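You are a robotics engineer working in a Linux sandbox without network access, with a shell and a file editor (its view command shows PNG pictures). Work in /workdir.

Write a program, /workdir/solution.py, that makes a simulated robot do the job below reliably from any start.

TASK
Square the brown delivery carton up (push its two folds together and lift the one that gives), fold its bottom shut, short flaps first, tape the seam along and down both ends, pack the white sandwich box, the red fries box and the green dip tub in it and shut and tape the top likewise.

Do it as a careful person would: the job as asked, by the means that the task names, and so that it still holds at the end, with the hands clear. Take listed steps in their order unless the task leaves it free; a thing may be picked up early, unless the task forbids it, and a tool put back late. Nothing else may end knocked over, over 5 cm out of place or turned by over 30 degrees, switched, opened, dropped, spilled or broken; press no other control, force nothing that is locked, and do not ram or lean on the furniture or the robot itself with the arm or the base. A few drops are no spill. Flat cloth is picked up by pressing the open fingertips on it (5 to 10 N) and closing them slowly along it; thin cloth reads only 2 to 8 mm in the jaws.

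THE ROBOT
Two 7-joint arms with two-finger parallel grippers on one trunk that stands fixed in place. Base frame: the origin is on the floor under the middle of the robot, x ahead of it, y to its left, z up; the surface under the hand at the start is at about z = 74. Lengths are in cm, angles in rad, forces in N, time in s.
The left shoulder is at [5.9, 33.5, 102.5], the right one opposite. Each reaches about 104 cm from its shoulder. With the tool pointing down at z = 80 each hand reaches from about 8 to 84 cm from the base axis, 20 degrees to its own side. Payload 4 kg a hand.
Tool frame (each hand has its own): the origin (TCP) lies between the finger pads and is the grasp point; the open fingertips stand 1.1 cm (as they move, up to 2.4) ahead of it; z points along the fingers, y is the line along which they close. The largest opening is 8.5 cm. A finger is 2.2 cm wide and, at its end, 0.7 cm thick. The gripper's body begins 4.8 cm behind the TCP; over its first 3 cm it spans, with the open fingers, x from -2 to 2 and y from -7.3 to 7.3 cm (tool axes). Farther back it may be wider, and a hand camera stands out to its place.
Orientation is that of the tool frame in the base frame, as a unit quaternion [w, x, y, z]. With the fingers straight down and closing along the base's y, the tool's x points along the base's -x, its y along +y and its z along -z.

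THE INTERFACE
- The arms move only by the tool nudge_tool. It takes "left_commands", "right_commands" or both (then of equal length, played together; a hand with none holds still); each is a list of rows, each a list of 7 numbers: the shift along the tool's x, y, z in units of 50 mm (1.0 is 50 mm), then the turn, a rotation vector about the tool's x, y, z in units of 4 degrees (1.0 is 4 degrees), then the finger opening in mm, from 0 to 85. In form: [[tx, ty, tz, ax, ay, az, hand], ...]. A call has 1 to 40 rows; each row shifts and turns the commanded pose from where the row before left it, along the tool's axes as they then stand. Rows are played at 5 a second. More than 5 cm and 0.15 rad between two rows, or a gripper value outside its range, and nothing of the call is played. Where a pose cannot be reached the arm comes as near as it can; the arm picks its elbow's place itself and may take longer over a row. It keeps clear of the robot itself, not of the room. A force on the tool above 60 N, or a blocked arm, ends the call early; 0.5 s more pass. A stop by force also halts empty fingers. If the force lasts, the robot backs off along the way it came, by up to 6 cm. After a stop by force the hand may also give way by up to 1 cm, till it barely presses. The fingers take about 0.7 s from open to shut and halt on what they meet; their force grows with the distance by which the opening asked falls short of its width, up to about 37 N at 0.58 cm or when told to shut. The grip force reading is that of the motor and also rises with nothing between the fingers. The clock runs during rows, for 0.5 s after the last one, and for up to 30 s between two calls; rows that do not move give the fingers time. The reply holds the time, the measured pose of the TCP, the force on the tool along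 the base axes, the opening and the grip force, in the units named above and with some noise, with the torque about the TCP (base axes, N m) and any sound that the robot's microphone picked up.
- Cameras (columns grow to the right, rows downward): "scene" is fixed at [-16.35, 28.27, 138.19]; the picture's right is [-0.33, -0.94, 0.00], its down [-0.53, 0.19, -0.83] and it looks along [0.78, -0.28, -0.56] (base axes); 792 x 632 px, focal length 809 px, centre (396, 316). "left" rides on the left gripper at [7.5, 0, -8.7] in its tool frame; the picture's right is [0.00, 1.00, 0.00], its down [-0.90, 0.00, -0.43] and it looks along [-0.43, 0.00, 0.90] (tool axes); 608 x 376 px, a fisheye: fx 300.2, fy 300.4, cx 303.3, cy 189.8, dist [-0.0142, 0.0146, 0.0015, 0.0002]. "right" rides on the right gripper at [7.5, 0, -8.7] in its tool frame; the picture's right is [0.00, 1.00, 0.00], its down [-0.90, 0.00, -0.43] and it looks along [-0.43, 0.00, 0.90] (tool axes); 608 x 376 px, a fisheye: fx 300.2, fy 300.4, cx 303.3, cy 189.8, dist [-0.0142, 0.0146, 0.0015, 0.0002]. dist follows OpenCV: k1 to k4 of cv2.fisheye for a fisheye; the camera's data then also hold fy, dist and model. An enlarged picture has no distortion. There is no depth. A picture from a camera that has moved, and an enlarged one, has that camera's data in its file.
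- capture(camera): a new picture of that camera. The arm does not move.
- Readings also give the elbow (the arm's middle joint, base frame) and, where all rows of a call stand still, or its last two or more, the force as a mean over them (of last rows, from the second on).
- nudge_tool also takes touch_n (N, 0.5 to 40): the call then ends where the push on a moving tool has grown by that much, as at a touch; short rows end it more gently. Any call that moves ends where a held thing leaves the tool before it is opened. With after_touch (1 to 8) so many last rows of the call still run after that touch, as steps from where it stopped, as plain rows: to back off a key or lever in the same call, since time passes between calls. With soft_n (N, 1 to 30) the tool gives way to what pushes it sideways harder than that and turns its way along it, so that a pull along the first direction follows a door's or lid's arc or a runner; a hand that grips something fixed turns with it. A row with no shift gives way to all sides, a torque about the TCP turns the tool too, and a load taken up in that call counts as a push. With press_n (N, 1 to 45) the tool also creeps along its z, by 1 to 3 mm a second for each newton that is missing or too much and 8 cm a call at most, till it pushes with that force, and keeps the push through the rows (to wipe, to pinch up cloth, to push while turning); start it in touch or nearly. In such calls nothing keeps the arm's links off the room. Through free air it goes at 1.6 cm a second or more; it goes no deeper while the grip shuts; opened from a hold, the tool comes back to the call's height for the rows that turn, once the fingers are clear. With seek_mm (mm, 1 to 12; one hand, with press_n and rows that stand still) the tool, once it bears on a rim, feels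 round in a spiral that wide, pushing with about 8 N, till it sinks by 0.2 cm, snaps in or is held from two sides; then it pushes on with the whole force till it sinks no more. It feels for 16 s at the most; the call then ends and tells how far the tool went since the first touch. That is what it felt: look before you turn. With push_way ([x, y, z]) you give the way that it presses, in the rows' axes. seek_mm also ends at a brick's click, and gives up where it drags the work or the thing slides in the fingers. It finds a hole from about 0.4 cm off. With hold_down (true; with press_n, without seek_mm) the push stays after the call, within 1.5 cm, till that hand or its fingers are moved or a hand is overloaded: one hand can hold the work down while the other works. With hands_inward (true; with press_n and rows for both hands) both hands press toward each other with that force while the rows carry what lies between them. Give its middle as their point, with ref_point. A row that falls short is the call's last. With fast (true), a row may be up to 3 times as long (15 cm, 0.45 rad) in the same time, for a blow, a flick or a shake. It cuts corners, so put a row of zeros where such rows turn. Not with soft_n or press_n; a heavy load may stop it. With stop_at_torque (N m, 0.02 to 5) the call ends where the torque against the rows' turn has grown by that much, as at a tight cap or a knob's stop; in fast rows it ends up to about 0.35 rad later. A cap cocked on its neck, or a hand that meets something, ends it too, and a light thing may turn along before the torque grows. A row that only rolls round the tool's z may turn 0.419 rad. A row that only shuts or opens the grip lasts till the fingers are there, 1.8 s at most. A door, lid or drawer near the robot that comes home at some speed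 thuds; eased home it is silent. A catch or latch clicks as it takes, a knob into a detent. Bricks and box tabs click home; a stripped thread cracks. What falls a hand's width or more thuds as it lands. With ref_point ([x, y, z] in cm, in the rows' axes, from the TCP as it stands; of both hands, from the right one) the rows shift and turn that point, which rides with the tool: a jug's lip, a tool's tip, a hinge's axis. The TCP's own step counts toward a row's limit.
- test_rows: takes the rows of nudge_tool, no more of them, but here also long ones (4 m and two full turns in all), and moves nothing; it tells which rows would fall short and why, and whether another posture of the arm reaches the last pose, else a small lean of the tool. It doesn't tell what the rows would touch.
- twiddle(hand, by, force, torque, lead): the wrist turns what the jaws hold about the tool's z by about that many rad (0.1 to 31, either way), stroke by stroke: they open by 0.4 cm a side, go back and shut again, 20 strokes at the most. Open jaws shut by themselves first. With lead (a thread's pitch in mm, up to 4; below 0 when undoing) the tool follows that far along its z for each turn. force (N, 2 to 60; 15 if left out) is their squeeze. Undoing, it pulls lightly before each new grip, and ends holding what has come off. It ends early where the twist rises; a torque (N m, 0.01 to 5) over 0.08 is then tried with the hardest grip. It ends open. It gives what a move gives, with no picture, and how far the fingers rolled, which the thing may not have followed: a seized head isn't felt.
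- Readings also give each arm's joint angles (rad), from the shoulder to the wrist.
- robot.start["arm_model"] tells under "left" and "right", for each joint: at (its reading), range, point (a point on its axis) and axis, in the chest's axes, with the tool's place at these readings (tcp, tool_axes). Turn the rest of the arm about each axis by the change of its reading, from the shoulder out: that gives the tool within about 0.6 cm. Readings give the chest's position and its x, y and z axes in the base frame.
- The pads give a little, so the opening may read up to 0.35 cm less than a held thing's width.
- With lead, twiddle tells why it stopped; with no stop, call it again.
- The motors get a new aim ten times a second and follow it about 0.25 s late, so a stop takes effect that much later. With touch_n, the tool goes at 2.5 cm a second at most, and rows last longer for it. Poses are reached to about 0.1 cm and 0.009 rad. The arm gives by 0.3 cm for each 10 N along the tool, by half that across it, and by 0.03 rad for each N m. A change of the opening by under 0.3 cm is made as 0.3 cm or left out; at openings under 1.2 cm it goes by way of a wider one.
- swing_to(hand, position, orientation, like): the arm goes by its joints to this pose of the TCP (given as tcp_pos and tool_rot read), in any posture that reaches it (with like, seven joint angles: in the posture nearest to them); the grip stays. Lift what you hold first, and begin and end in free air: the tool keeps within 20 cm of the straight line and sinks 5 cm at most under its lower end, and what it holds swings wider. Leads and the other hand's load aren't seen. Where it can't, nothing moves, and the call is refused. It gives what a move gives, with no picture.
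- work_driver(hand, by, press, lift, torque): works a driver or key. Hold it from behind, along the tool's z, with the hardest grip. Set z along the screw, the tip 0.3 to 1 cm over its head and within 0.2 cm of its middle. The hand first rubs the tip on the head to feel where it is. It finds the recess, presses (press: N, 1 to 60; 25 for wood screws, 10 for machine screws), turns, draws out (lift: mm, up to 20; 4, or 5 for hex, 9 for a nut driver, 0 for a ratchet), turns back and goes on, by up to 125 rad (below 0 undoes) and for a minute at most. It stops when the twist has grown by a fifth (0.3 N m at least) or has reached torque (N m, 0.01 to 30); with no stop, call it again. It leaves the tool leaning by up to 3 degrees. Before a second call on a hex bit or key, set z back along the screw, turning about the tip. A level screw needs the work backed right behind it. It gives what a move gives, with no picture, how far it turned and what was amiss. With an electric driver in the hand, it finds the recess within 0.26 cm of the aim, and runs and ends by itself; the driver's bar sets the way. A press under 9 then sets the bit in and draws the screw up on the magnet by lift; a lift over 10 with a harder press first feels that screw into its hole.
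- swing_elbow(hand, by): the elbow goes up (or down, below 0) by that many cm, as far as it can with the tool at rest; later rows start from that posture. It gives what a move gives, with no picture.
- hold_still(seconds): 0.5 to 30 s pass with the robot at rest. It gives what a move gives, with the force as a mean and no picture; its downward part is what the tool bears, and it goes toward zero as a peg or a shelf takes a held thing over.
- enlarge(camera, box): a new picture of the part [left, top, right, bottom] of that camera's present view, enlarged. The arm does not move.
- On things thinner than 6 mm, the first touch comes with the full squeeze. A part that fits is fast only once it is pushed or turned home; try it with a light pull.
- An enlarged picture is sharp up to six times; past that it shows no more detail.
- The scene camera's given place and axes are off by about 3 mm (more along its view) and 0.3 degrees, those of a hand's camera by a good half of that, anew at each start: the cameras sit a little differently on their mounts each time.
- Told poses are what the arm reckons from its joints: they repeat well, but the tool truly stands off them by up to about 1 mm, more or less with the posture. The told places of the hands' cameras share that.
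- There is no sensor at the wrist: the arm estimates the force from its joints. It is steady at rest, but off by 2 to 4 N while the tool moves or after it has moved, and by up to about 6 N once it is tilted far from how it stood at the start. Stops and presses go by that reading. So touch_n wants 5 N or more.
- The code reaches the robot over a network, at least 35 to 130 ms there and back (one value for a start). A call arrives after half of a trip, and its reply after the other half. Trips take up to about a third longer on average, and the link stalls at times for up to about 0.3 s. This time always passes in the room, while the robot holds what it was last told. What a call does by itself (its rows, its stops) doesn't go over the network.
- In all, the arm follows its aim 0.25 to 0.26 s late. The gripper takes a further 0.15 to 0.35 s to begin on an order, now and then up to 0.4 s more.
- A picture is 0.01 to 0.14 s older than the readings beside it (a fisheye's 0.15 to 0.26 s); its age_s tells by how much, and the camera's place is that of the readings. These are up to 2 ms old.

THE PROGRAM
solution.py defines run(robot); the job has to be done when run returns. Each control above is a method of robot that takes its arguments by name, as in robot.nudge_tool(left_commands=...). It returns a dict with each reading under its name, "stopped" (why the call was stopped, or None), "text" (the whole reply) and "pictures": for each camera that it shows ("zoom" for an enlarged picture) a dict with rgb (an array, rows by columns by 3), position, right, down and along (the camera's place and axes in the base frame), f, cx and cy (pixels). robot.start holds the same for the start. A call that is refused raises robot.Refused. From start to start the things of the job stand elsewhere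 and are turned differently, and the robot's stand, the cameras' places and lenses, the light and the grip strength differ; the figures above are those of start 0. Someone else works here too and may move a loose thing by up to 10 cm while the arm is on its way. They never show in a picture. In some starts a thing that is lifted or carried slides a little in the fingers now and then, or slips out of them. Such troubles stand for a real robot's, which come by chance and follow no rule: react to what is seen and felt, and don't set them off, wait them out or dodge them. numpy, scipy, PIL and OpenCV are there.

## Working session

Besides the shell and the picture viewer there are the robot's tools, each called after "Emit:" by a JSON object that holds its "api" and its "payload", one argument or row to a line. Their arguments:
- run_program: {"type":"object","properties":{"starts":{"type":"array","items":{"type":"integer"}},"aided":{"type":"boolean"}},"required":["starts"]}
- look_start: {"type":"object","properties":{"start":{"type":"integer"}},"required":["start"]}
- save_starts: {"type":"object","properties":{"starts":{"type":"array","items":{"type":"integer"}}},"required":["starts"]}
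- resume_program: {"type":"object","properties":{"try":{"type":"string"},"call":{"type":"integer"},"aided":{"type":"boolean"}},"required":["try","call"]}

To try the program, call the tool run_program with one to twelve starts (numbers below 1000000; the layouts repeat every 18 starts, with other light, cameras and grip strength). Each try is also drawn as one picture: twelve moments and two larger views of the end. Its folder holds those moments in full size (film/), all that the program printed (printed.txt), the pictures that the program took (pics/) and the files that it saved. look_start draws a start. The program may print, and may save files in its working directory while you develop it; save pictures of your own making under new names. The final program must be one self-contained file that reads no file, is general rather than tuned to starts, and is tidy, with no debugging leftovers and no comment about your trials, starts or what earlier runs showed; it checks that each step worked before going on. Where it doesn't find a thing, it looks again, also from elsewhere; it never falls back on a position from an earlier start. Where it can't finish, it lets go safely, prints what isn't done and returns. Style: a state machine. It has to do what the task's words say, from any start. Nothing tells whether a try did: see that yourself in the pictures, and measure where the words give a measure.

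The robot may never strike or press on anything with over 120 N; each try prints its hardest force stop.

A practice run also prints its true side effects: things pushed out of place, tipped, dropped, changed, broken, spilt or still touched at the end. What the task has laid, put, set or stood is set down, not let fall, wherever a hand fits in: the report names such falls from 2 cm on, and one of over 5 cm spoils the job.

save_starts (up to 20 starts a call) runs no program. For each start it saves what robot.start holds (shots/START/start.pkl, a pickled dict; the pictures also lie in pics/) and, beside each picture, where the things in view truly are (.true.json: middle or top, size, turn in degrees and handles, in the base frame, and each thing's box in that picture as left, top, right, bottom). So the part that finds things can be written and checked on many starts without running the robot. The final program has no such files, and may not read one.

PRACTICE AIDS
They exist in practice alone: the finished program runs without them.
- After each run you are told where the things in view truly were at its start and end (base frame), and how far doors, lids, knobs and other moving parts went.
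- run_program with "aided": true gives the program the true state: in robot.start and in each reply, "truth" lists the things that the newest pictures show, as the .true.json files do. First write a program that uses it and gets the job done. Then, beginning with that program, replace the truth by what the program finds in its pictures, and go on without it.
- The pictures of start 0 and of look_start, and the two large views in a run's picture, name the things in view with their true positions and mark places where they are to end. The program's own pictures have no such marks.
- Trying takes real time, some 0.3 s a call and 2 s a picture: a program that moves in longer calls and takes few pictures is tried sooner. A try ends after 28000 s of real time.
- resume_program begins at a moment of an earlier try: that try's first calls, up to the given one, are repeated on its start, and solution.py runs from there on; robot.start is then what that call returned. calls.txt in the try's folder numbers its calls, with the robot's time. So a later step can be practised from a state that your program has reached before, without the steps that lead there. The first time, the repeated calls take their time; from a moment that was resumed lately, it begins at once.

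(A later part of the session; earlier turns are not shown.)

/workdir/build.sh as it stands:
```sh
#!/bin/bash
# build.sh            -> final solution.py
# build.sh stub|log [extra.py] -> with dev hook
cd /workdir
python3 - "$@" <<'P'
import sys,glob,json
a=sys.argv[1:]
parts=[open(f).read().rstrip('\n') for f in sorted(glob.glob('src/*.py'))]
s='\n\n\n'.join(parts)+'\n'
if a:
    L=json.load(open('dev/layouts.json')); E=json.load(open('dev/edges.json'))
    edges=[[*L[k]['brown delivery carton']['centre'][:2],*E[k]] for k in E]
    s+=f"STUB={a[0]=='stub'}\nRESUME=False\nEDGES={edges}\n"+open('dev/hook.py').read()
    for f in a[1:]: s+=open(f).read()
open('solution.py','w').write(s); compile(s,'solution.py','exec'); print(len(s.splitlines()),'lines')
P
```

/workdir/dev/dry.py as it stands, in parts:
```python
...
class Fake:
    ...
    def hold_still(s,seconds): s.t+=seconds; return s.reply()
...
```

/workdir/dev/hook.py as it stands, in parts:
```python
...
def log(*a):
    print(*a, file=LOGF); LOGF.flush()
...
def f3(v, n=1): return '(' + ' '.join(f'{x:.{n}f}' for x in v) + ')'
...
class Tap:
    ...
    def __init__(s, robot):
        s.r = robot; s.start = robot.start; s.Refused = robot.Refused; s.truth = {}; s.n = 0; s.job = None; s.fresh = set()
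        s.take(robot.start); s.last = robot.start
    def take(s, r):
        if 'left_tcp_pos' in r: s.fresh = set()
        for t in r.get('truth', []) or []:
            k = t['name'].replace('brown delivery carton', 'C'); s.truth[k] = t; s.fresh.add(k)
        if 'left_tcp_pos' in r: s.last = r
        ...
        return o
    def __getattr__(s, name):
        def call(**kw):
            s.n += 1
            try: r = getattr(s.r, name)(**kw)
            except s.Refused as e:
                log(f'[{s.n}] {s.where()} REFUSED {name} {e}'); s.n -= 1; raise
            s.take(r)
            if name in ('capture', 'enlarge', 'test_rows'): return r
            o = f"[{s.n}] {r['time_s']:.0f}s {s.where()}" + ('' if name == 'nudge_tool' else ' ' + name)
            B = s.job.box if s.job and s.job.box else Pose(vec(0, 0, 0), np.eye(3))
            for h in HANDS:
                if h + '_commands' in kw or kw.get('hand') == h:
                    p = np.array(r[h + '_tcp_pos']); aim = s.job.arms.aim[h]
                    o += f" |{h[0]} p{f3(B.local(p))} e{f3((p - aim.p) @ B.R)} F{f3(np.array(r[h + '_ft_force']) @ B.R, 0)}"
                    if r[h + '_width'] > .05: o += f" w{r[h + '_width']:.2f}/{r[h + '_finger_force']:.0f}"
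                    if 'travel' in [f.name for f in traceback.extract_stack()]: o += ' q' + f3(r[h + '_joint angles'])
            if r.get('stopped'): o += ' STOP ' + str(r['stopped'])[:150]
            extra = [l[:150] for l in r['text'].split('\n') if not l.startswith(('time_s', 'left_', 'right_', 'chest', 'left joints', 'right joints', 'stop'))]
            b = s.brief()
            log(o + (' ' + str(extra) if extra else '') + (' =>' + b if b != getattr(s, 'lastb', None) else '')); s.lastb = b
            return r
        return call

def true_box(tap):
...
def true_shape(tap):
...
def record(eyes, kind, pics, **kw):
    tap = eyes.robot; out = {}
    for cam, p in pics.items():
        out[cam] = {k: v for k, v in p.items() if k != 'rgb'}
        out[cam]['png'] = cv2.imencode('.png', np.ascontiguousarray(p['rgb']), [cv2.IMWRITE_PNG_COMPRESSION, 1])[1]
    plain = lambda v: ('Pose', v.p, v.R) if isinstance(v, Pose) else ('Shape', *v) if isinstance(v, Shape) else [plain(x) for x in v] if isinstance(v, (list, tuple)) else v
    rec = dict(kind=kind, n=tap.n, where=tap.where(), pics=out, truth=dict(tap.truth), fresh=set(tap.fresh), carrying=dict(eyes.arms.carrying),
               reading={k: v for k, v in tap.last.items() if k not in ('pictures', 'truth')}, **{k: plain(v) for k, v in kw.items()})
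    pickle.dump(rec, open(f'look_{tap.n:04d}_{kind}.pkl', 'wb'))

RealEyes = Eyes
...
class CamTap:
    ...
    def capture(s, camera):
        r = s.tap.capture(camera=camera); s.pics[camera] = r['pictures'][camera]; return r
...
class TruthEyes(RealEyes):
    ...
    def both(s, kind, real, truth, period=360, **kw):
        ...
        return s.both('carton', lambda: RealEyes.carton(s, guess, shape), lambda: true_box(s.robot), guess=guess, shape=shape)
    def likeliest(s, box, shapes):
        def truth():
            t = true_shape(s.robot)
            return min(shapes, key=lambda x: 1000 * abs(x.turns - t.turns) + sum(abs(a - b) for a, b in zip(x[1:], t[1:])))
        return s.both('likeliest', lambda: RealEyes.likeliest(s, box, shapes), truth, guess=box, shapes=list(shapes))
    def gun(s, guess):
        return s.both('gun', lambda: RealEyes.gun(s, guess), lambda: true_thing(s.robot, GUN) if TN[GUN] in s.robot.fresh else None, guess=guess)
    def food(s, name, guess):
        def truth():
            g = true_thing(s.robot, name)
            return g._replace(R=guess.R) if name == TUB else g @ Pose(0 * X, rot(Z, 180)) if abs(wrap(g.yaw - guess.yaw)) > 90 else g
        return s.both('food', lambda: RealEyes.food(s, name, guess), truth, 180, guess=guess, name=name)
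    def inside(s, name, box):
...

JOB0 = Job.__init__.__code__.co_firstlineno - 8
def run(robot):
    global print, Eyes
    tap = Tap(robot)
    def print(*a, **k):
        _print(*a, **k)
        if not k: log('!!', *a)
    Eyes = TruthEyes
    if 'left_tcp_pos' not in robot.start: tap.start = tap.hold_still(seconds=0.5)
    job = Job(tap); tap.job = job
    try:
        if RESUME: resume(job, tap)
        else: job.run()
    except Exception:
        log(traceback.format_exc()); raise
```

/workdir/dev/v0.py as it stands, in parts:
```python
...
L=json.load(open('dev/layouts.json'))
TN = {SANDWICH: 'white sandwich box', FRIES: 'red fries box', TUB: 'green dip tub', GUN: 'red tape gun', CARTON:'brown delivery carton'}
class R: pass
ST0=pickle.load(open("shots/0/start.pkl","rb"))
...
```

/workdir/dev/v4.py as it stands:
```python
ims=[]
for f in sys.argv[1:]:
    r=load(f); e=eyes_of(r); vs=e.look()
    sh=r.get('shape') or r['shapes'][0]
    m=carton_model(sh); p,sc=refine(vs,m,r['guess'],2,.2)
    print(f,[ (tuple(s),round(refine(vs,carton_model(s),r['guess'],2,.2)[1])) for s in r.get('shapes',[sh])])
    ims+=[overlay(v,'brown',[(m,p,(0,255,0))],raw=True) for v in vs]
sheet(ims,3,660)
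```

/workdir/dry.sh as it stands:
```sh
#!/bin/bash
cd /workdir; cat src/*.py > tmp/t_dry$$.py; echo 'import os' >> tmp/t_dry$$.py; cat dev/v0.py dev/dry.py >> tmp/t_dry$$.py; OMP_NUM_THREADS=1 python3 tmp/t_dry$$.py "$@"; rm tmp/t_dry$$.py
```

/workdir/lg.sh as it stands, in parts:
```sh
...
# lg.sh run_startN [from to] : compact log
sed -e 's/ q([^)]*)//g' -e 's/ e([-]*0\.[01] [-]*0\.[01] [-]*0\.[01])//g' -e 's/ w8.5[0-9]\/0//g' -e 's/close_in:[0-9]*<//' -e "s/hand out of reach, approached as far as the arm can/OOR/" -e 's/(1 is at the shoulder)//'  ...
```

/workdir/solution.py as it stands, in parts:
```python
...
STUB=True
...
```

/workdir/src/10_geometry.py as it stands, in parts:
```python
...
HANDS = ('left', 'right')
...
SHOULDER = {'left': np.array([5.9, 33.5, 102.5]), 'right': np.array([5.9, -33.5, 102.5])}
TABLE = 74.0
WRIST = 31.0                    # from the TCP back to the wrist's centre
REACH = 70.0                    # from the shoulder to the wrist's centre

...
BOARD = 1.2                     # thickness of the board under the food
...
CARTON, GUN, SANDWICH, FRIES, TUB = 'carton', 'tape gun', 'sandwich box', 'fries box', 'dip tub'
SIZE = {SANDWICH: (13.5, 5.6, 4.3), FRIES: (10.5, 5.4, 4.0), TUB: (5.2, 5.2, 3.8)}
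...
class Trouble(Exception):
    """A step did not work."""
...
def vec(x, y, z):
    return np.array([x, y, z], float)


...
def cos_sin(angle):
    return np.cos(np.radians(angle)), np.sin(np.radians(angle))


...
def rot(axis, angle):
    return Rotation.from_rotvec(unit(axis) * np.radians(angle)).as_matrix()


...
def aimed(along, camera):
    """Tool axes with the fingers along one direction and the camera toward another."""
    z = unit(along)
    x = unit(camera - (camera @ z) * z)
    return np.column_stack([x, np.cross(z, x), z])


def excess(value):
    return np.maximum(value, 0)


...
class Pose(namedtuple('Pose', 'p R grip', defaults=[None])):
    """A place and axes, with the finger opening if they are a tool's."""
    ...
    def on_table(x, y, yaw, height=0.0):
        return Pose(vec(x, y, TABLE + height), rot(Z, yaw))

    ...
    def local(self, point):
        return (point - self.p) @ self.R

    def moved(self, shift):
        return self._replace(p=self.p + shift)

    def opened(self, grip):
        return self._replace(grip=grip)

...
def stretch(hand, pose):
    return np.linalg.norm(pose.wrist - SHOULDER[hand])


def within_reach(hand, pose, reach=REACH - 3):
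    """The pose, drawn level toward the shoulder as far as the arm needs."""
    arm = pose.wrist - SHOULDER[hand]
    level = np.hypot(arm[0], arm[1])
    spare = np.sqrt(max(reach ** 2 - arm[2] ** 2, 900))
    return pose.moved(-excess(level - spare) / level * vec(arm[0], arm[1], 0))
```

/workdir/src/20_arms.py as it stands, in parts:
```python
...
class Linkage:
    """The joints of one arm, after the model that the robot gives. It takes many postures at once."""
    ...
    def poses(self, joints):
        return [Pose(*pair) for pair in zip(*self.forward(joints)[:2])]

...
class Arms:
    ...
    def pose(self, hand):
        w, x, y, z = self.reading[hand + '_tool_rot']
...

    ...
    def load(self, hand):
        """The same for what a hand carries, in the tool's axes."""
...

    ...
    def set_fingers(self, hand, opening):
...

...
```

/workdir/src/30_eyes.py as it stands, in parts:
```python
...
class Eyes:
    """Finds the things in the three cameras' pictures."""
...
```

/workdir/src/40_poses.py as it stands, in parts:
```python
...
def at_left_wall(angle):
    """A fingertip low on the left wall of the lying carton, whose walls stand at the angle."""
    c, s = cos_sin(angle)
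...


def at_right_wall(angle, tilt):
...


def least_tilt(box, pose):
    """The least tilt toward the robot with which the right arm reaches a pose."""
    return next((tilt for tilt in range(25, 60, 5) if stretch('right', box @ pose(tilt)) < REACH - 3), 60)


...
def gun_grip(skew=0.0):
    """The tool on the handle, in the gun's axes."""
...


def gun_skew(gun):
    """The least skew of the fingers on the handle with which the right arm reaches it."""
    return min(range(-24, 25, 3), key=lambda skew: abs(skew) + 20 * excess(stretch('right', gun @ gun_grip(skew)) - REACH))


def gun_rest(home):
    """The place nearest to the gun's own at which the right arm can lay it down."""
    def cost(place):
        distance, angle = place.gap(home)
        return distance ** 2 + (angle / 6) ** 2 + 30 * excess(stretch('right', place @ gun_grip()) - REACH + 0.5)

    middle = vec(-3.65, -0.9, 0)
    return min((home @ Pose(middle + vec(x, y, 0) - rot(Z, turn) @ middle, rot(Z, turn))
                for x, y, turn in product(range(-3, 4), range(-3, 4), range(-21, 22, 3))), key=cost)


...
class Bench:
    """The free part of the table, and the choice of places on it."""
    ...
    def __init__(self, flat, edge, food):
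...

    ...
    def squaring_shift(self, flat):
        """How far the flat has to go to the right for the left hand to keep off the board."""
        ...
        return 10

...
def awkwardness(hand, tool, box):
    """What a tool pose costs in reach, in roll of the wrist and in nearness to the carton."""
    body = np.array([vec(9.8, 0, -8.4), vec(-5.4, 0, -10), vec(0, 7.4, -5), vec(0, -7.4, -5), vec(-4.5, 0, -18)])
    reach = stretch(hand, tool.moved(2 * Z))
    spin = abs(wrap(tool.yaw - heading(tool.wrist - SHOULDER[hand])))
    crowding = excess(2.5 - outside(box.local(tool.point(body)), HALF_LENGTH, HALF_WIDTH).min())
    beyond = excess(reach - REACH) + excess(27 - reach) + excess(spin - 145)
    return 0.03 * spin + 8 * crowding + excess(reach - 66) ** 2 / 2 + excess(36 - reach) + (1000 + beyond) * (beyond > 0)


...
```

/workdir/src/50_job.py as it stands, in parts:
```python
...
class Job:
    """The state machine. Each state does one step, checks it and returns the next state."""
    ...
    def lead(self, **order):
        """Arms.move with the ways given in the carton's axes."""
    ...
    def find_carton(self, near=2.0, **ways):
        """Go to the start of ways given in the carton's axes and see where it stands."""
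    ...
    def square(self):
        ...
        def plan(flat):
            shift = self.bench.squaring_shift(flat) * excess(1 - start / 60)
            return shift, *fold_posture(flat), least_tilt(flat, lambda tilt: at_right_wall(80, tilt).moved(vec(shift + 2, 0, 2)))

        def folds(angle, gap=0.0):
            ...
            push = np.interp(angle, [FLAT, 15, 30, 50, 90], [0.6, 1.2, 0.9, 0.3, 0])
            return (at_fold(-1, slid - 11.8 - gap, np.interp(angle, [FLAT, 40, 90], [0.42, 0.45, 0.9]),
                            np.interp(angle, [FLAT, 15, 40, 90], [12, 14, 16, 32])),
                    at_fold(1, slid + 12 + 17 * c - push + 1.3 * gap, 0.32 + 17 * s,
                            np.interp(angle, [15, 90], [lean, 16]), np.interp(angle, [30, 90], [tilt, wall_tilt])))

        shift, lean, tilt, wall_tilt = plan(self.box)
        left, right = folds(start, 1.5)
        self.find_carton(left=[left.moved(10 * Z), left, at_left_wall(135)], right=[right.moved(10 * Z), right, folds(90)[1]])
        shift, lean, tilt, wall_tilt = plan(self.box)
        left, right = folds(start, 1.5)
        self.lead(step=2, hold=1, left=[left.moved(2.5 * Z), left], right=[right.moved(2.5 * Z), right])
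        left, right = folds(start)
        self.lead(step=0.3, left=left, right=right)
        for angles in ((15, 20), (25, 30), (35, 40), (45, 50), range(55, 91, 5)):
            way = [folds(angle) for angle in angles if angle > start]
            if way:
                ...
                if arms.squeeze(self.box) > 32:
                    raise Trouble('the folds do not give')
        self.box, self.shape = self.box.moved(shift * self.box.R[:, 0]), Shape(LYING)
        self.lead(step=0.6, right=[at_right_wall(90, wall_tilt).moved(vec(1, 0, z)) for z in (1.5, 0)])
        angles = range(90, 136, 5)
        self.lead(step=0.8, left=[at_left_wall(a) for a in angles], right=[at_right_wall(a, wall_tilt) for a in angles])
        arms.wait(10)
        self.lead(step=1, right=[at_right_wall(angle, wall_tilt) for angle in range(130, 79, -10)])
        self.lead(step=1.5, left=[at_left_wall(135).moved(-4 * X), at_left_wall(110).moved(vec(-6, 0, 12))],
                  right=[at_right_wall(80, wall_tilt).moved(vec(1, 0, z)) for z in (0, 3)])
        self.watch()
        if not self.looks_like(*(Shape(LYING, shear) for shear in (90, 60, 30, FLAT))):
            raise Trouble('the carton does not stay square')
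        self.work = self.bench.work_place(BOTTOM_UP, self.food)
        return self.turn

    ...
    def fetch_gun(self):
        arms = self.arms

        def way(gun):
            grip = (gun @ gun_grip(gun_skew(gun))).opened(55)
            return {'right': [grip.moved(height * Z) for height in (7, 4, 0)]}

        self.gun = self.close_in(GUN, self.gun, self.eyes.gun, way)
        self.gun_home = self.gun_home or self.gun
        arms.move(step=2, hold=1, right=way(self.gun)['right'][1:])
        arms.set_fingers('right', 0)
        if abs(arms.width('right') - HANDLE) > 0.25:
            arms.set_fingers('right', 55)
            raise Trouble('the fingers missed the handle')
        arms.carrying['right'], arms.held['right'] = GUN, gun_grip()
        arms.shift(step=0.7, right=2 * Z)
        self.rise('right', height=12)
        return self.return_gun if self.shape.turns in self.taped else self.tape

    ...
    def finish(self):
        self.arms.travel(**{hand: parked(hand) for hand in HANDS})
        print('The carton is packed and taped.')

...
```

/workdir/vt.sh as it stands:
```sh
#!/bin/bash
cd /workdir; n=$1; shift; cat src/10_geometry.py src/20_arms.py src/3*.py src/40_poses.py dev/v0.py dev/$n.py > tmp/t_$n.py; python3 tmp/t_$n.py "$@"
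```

```bash
cd /workdir && (./dry.sh 1 2 3 4 5 6 7 8 9 > tmp/d1.txt 2>&1 & ./dry.sh 10 11 12 13 14 15 16 17 > tmp/d2.txt 2>&1; wait); cat tmp/d1.txt tmp/d2.txt | sed 's/The carton is packed and taped.//' | cut -c1-330
```

```text
== 1 
  790s swings 44 133s cpu 20 
== 2 square: the left arm does not get there
back_off: the left arm does not get there
square: the left arm does not get there
back_off: the left arm does not get there
square: the left arm does not get there
back_off: the left arm does not get there
square: the left arm does not get there
back_off: the left arm does not get there
Not done: squaring the carton, taping its bottom, packing it, taping its top
  235s swings 11 44s cpu 4 square l lim 0.2; back_off<recover l lim 0.2
     short square l 1.3 2 q[-0.4  1.4 -0.6  2.5  0.5 -1.4 -0.2]
     short square l 2.7 3 q[-0.4  1.4 -0.6  2.5  0.4 -1.4 -0.2]
     short back_off<recover l 1.3 2 q[-0.4  1.3 -0.6  2.5  0.4 -1.4 -0.2]
== 3 square: the left arm does not get there
back_off: the left arm does not get there
square: the left arm does not get there
back_off: the left arm does not get there
square: the left arm does not get there
back_off: the left arm does not get there
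square: the left arm does not get there
back_off: the left arm does not get there
Not done: squaring the carton, taping its bottom, packing it, taping its top
  278s swings 13 52s cpu 5 square l strain 4.6; square l lim 0.2; back_off<recover l lim 0.2
     short square l 0.9 1 q[-0.4  1.4 -1.   2.5 -0.  -1.4  0.1]
     short square l 1.2 1 q[-0.4  1.3 -1.1  2.5 -0.1 -1.4  0. ]
     short square l 1.3 2 q[-0.4  1.3 -1.1  2.5 -0.2 -1.4  0. ]
== 4 
  705s swings 46 130s cpu 15 
== 5 
  704s swings 42 118s cpu 14 square l lim 0.1
== 6 
  717s swings 37 110s cpu 14 fold_long l lim 0.1
== 7 
  780s swings 51 161s cpu 16 
== 8 
  685s swings 35 106s cpu 14 square l lim 0.1
== 9 
  767s swings 45 140s cpu 18 
== 10 square: the left arm does not get there
back_off: the left arm does not get there
square: the left arm does not get there
back_off: the left arm does not get there
square: the left arm does not get there
back_off: the left arm does not get there
square: the left arm does not get there
back_off: the left arm does not get there
Not done: squaring the carton, taping its bottom, packing it, taping its top
  231s swings 6 23s cpu 6 square l lim 0.2; back_off<recover l lim 0.2
     short back_off<recover l 0.7 1 q[-0.5  1.2 -1.4  2.5 -0.3 -1.   1.3]
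     short back_off<recover l 1.4 1 q[-0.6  1.1 -1.4  2.5 -0.3 -1.   1.3]
     short back_off<recover l 2.0 2 q[-0.6  1.1 -1.4  2.5 -0.3 -1.   1.3]
== 11 
  687s swings 40 121s cpu 15 square l lim 0.1; fold_long l lim 0.1
== 12 
  766s swings 56 166s cpu 16 square l lim 0.1; fold_long l lim 0.1
== 13 
  724s swings 50 151s cpu 14 
== 14 
  788s swings 55 170s cpu 16 
== 15 
  758s swings 42 134s cpu 15 
== 16 
  709s swings 43 132s cpu 14 
== 17 fetch_gun: the right arm does not get there
fetch_gun: the right arm does not get there
fetch_gun: the right arm does not get there
fetch_gun: the right arm does not get there
Not done: taping its bottom, packing it, taping its top
  245s swings 10 35s cpu 5 fetch_gun r strain 2.8
     short fetch_gun r 1.8 1 q[-0.3  1.7  0.1 -0.2 -0.7  1.2 -2.2]
     short fetch_gun r 1.8 1 q[-0.3  1.5  0.1  0.2 -0.7  1.  -2. ]
     short fetch_gun r 1.8 1 q[-0.3  1.7  0.1 -0.2 -0.7  1.2 -2.2]
```

```bash
cd /workdir && cat > dev/v5.py <<'E'
GUNS={0:(92,-28,33),2:(100,-32,48),3:(96,-36,40),4:(94,-37,45),5:(96,-38,30),6:(92,-31,46),8:(91,-35,53),10:(95,-37,45),11:(95,-34,22),13:(95,-37,39),16:(95,-37,41),17:(99,-36,55)}
lk=Linkage(ST0,'right'); q=np.array([[0,1.2,0,a,0,0.5,0] for a in (.035,.2,.4,.6,2.53)]); print([round(stretch('right',p),1) for p in lk.poses(q)])
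E=json.load(open('dev/edges.json'))
for s,g in GUNS.items():
    G=Pose.on_table(*g,3); o=f'{s:2d}'
    for x,tilt,skew in ((-9.3,45,0),(-9.3,45,-24),(-9.3,50,-24),(-9.3,50,-35),(-12,50,-24),(-12,50,-35),(-16,50,-24)):
        c,si=cos_sin(tilt); o+=f" {stretch('right',G@Pose(vec(x,-2.8,0),rot(Z,skew)@aimed(si*X-c*Z,-X))):.1f}"
    l=L[str(s)]; f={n:Pose.on_table(*l[TN[n]]['centre'][:2],l[TN[n]]['yaw'],BOARD*(n!=CARTON)) for n in (CARTON,*SIZE)}; flat=f.pop(CARTON)
    a,d=E[str(s)]; R=rot(Z,a); b=Bench(flat,Pose(R[:,1]*d+TABLE*Z,R),f); sh=b.squaring_shift(flat)
    o+=f" | yaw {flat.yaw:.0f} Ls {flat.local(SHOULDER['left'])[:2].round()} Rs {flat.local(SHOULDER['right'])[:2].round()} shift {sh} left {[round(stretch('left',flat@at_left_wall(135).moved(k*X))) for k in (sh,5,10)]} tilt {[least_tilt(flat,lambda t:at_right_wall(80,t).moved(vec(k+2,0,2))) for k in (sh,5,10)]} gun {flat.local(G.p)[:2].round()}"
    print(o)
E
./vt.sh v5; grep -h -i "tape gun" runs/00[2-8]*/printed.txt runs/00[2-8]*/log.txt 2>/dev/null | cut -c1-200 | head -5; python3 -c "
import json;L=json.load(open('dev/layouts.json'))
print({k:(v['red tape gun']['centre'],v['red tape gun']['yaw']) for k,v in L.items() if 'red tape gun' in v})"
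```

```text
[np.float64(73.5), np.float64(73.2), np.float64(72.1), np.float64(70.4), np.float64(24.5)]
 0 63.1 58.5 56.9 56.4 54.9 54.2 51.9 | yaw -61 Ls [-59. -29.] Rs [ -1. -61.] shift 6 left [35, 34, 37] tilt [25, 25, 25] gun [36. 17.]
 2 79.0 71.9 70.6 68.2 69.3 66.9 67.7 | yaw -48 Ls [-64. -18.] Rs [-14. -63.] shift 1 left [28, 31, 35] tilt [30, 40, 50] gun [47.  8.]
 3 72.4 65.9 64.5 62.7 63.0 61.0 61.0 | yaw -44 Ls [-62. -15.] Rs [-15. -63.] shift 9 left [31, 28, 32] tilt [45, 40, 50] gun [51. -2.]
 4 73.5 66.2 64.9 62.5 63.8 61.2 62.2 | yaw -45 Ls [-72.  -6.] Rs [-25. -53.] shift 10 left [39, 34, 39] tilt [60, 45, 60] gun [40.  7.]
 5 68.4 63.3 61.7 60.8 59.8 58.7 57.0 | yaw -33 Ls [-73.  12.] Rs [-36. -44.] shift 0 left [34, 38, 42] tilt [55, 60, 60] gun [42.  1.]
 6 70.0 63.1 61.8 59.6 60.5 58.1 58.7 | yaw -53 Ls [-70. -20.] Rs [-17. -60.] shift 10 left [40, 36, 40] tilt [45, 35, 45] gun [33. 10.]
 8 74.2 66.2 65.1 62.1 64.4 61.2 63.5 | yaw -53 Ls [-68. -17.] Rs [-14. -58.] shift 9 left [37, 33, 37] tilt [35, 30, 35] gun [38.  9.]
10 74.4 67.2 65.9 63.5 64.7 62.2 63.2 | yaw -55 Ls [-70. -19.] Rs [-15. -57.] shift 0 left [32, 36, 40] tilt [25, 30, 40] gun [39. 14.]
11 63.1 60.0 58.3 58.7 56.0 56.2 52.5 | yaw -57 Ls [-71. -24.] Rs [-14. -60.] shift 1 left [36, 39, 43] tilt [25, 35, 45] gun [34. 14.]
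13 71.3 64.9 63.5 61.6 62.0 60.0 59.9 | yaw -45 Ls [-72.  -6.] Rs [-25. -53.] shift 9 left [38, 34, 39] tilt [55, 45, 60] gun [41.  7.]
16 72.3 65.6 64.2 62.2 62.8 60.7 61.0 | yaw -45 Ls [-72.  -6.] Rs [-25. -53.] shift 10 left [39, 34, 39] tilt [60, 45, 60] gun [41.  7.]
17 83.1 75.0 73.9 70.8 73.2 70.0 72.4 | yaw -46 Ls [-73.  -6.] Rs [-25. -53.] shift 8 left [38, 35, 40] tilt [55, 45, 60] gun [42. 13.]
{'14': ([67.5, -64.0, 76.9], 0.0)}
```

```bash
cd /workdir && cat > dev/ed.py <<'E'
def edit(f,*pairs):
    f='/workdir/'+f; s=open(f).read()
    for a,b in pairs:
        assert s.count(a)>=1,(f,a)
        s=s.replace(a,b)
    open(f,'w').write(s)
def between(f,a,b,new):
    f='/workdir/'+f; s=open(f).read(); i=s.index(a); j=s.index(b,i) if b else len(s)
    open(f,'w').write(s[:i]+new+s[j:])
E
python3 - <<'E'
import sys; sys.path.insert(0,'/workdir/dev')
from ed import *
between('src/10_geometry.py','def within_reach',None,'''def within_reach(hand, pose, reach=REACH - 3):
    """The pose, drawn level toward the shoulder or away from it as far as the arm needs."""
    arm = pose.wrist - SHOULDER[hand]
    level = np.hypot(arm[0], arm[1])
    least, most = np.sqrt(np.maximum(np.array([FOLDED, reach]) ** 2 - arm[2] ** 2, [100, 900]))
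    return pose.moved((np.clip(level, least, most) / level - 1) * vec(arm[0], arm[1], 0))
''')
edit('src/10_geometry.py',("REACH = 70.0                    # from the shoulder to the wrist's centre","FOLDED, REACH = 27.0, 70.0      # least and most from the shoulder to the wrist's centre"))
edit('src/40_poses.py',("def least_tilt(box, pose):","def least_tilt(box, pose, reach=REACH - 3):"),("box @ pose(tilt)) < REACH - 3), 60)","box @ pose(tilt)) < reach), 60)"),
("range(-24, 25, 3), key=lambda skew: abs(skew) + 20 * excess(stretch('right', gun @ gun_grip(skew)) - REACH))","range(-39, 40, 3), key=lambda skew: abs(skew) + 20 * excess(stretch('right', gun @ gun_grip(skew)) - REACH - 1))"),
("place @ gun_grip()) - REACH + 0.5)","place @ gun_grip()) - REACH - 0.5)"),
("for x, y, turn in product(range(-3, 4), range(-3, 4), range(-21, 22, 3)))","for x, y, turn in product(range(-4, 5), range(-4, 5), range(-24, 25, 3)) if x * x + y * y <= 16)"),
("excess(27 - reach)","excess(FOLDED - reach)"))
edit('src/50_job.py',("at_right_wall(80, tilt).moved(vec(shift + 2, 0, 2)))","at_right_wall(80, tilt).moved(vec(shift + 1, 0, 2)), REACH)"),
("left=[at_left_wall(135).moved(-4 * X), at_left_wall(110).moved(vec(-6, 0, 12))]","left=[at_left_wall(135).moved(Z), at_left_wall(100).moved(vec(-5, 0, 12))]"),
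('''            grip = (gun @ gun_grip(gun_skew(gun))).opened(55)
            return {'right': [grip.moved(height * Z) for height in (7, 4, 0)]}''','''            skew = gun_skew(gun)
            grip = (gun @ gun_grip(skew)).opened(55 + 0.6 * abs(skew))
            return {'right': [grip.moved(height * Z) for height in (7, 4, 0)]}'''),
("            arms.set_fingers('right', 55)\n            raise Trouble('the fingers missed the handle')","            arms.set_fingers('right', 70)\n            raise Trouble('the fingers missed the handle')"))

# hook
between('dev/hook.py','    def likeliest(s, box, shapes):','    def gun(s','''    def likeliest(s, box, shapes):
        def truth():
            t = true_shape(s.robot)
            return min(shapes, key=lambda x: 1000 * abs(x.turns - t.turns) + sum(abs(a - b) for a, b in zip(x[1:], t[1:])))
        got = []
        def real():
            got.extend(RealEyes.likeliest(s, box, shapes)); return got[0]
        shape = s.both('likeliest', real, truth, guess=box, shapes=list(shapes))
        return shape, true_box(s.robot) if STUB else got[1]
    def taped(s, box, deck):
        return s.both('taped', lambda: RealEyes.taped(s, box, deck), lambda: True, guess=box, deck=deck)
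''')
edit('dev/hook.py',("carrying=dict(eyes.arms.carrying),","carrying=dict(eyes.arms.carrying), held=plain([eyes.arms.held[h] for h in HANDS]),"),
("""log(o + (' ' + str(extra) if extra else '') + (' =>' + b if b != getattr(s, 'lastb', None) else '')); s.lastb = b
""","""log(o + (' ' + str(extra) if extra else '') + (' =>' + b if b != getattr(s, 'lastb', None) else '')); s.lastb = b
            s.slide()
"""),
("    def __getattr__(s, name):\n        def call(**kw):","""    def slide(s):
        for h, thing in s.job.arms.carrying.items() if s.job else ():
            if not thing: s.inhand.pop(h, None)
            elif TN[thing] in s.fresh:
                w, x, y, z = s.last[h + '_tool_rot']; P = Pose(np.array(s.last[h + '_tcp_pos']), Rotation.from_quat([x, y, z, w]).as_matrix())
                now = P.local(np.array(s.truth[TN[thing]]['centre'])); was = s.inhand.get(h)
                if was is None or np.linalg.norm(now - was) > .4:
                    s.inhand[h] = now
                    if was is not None: log(f'   SLIDE {thing} {f3(was)} -> {f3(now)}')
                    if STUB: record(s.job.eyes, 'hand', {h: s.capture(camera=h)['pictures'][h]}, name=thing, inhand=now)
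    def __getattr__(s, name):
        def call(**kw):"""),
("s.fresh = set()\n        s.take(robot.start)","s.fresh = set(); s.inhand = {}\n        s.take(robot.start)"),
("if 'travel' in [f.name for f in traceback.extract_stack()]: o += ' q' + f3(r[h + '_joint angles'])","o += ' q' + f3(r[h + '_joint angles'])\n                    if kw.get('like'): o += ' like' + f3(np.array(r[h + '_joint angles']) - kw['like'])"),
("JOB0 = Job.__init__.__code__.co_firstlineno - 8","JOB0 = Job.__init__.__code__.co_firstlineno - 8"),
("    if 'left_tcp_pos' not in robot.start: tap.start = tap.hold_still(seconds=0.5)","    if 'arm_model' not in robot.start: tap.start = {**tap.hold_still(seconds=0.5), 'arm_model': ARM_MODEL}"))
edit('build.sh',('''s+=f"STUB={a[0]=='stub'}\\nRESUME=False\\nEDGES={edges}\\n"''','''import pickle; am=pickle.load(open('shots/0/start.pkl','rb'))['arm_model']
    s+=f"STUB={a[0]=='stub'}\\nRESUME=False\\nARM_MODEL={am}\\n"'''))
edit('lg.sh',("-e 's/ q([^)]*)//g'","-e \"${Q:+s/XXXX//;#}s/ q([^)]*)//g\""))
E
./dry.sh 2 3 10 17 4 2>&1 | cut -c1-300; ./build.sh stub
```

```text
== 2 square: the left arm does not get there
back_off: the left arm does not get there
square: the left arm does not get there
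back_off: the left arm does not get there
square: the left arm does not get there
back_off: the left arm does not get there
square: the left arm does not get there
back_off: the left arm does not get there
Not done: squaring the carton, taping its bottom, packing it, taping its top
  222s swings 5 30s cpu 5 square l lim 0.2; back_off<recover l lim 0.2
     short square l 1.3 2 q[-0.3  1.2 -0.8  2.5  0.1 -1.3 -0.2]
     short square l 2.0 2 q[-0.3  1.1 -0.8  2.5  0.  -1.2 -0.3]
     short back_off<recover l 0.9 1 q[-0.3  1.1 -0.8  2.5 -0.  -1.2 -0.3]
== 3 The carton is packed and taped.
  677s swings 33 97s cpu 15 square l strain 4.6; square l lim 0.2; fold_long l lim 0.1
== 10 The carton is packed and taped.
  691s swings 39 111s cpu 13 square l lim 0.2
== 17 The carton is packed and taped.
  673s swings 31 93s cpu 13 
== 4 The carton is packed and taped.
  704s swings 46 130s cpu 13 
1649 lines
```

```bash
cd /workdir && python3 - <<'E'
import sys; sys.path.insert(0,'/workdir/dev')
from ed import *
edit('src/50_job.py',('''        self.lead(step=1.5, left=[at_left_wall(135).moved(Z), at_left_wall(100).moved(vec(-5, 0, 12))],
                  right=[at_right_wall(80, wall_tilt).moved(vec(1, 0, z)) for z in (0, 3)])
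''','''        self.lead(step=1.5, right=[at_right_wall(80, wall_tilt).moved(vec(1, 0, z)) for z in (0, 3)])
'''),("self.find_carton(left=[left.moved(10 * Z), left, at_left_wall(135)], right=[right.moved(10 * Z), right, folds(90)[1]])",
"self.find_carton(left=[left.moved(10 * Z), left, at_left_wall(135).moved(shift * X)],\n                         right=[right.moved(10 * Z), right, folds(90)[1]])"))
E
./dry.sh 2 3 2>&1 | cut -c1-300; ./build.sh stub
```

```text
== 2 The carton is packed and taped.
  686s swings 29 86s cpu 13 square l lim 0.2; carry<turn l lim 0.1
== 3 The carton is packed and taped.
  673s swings 31 94s cpu 12 square l lim 0.1; fold_long l lim 0.1
1649 lines
```

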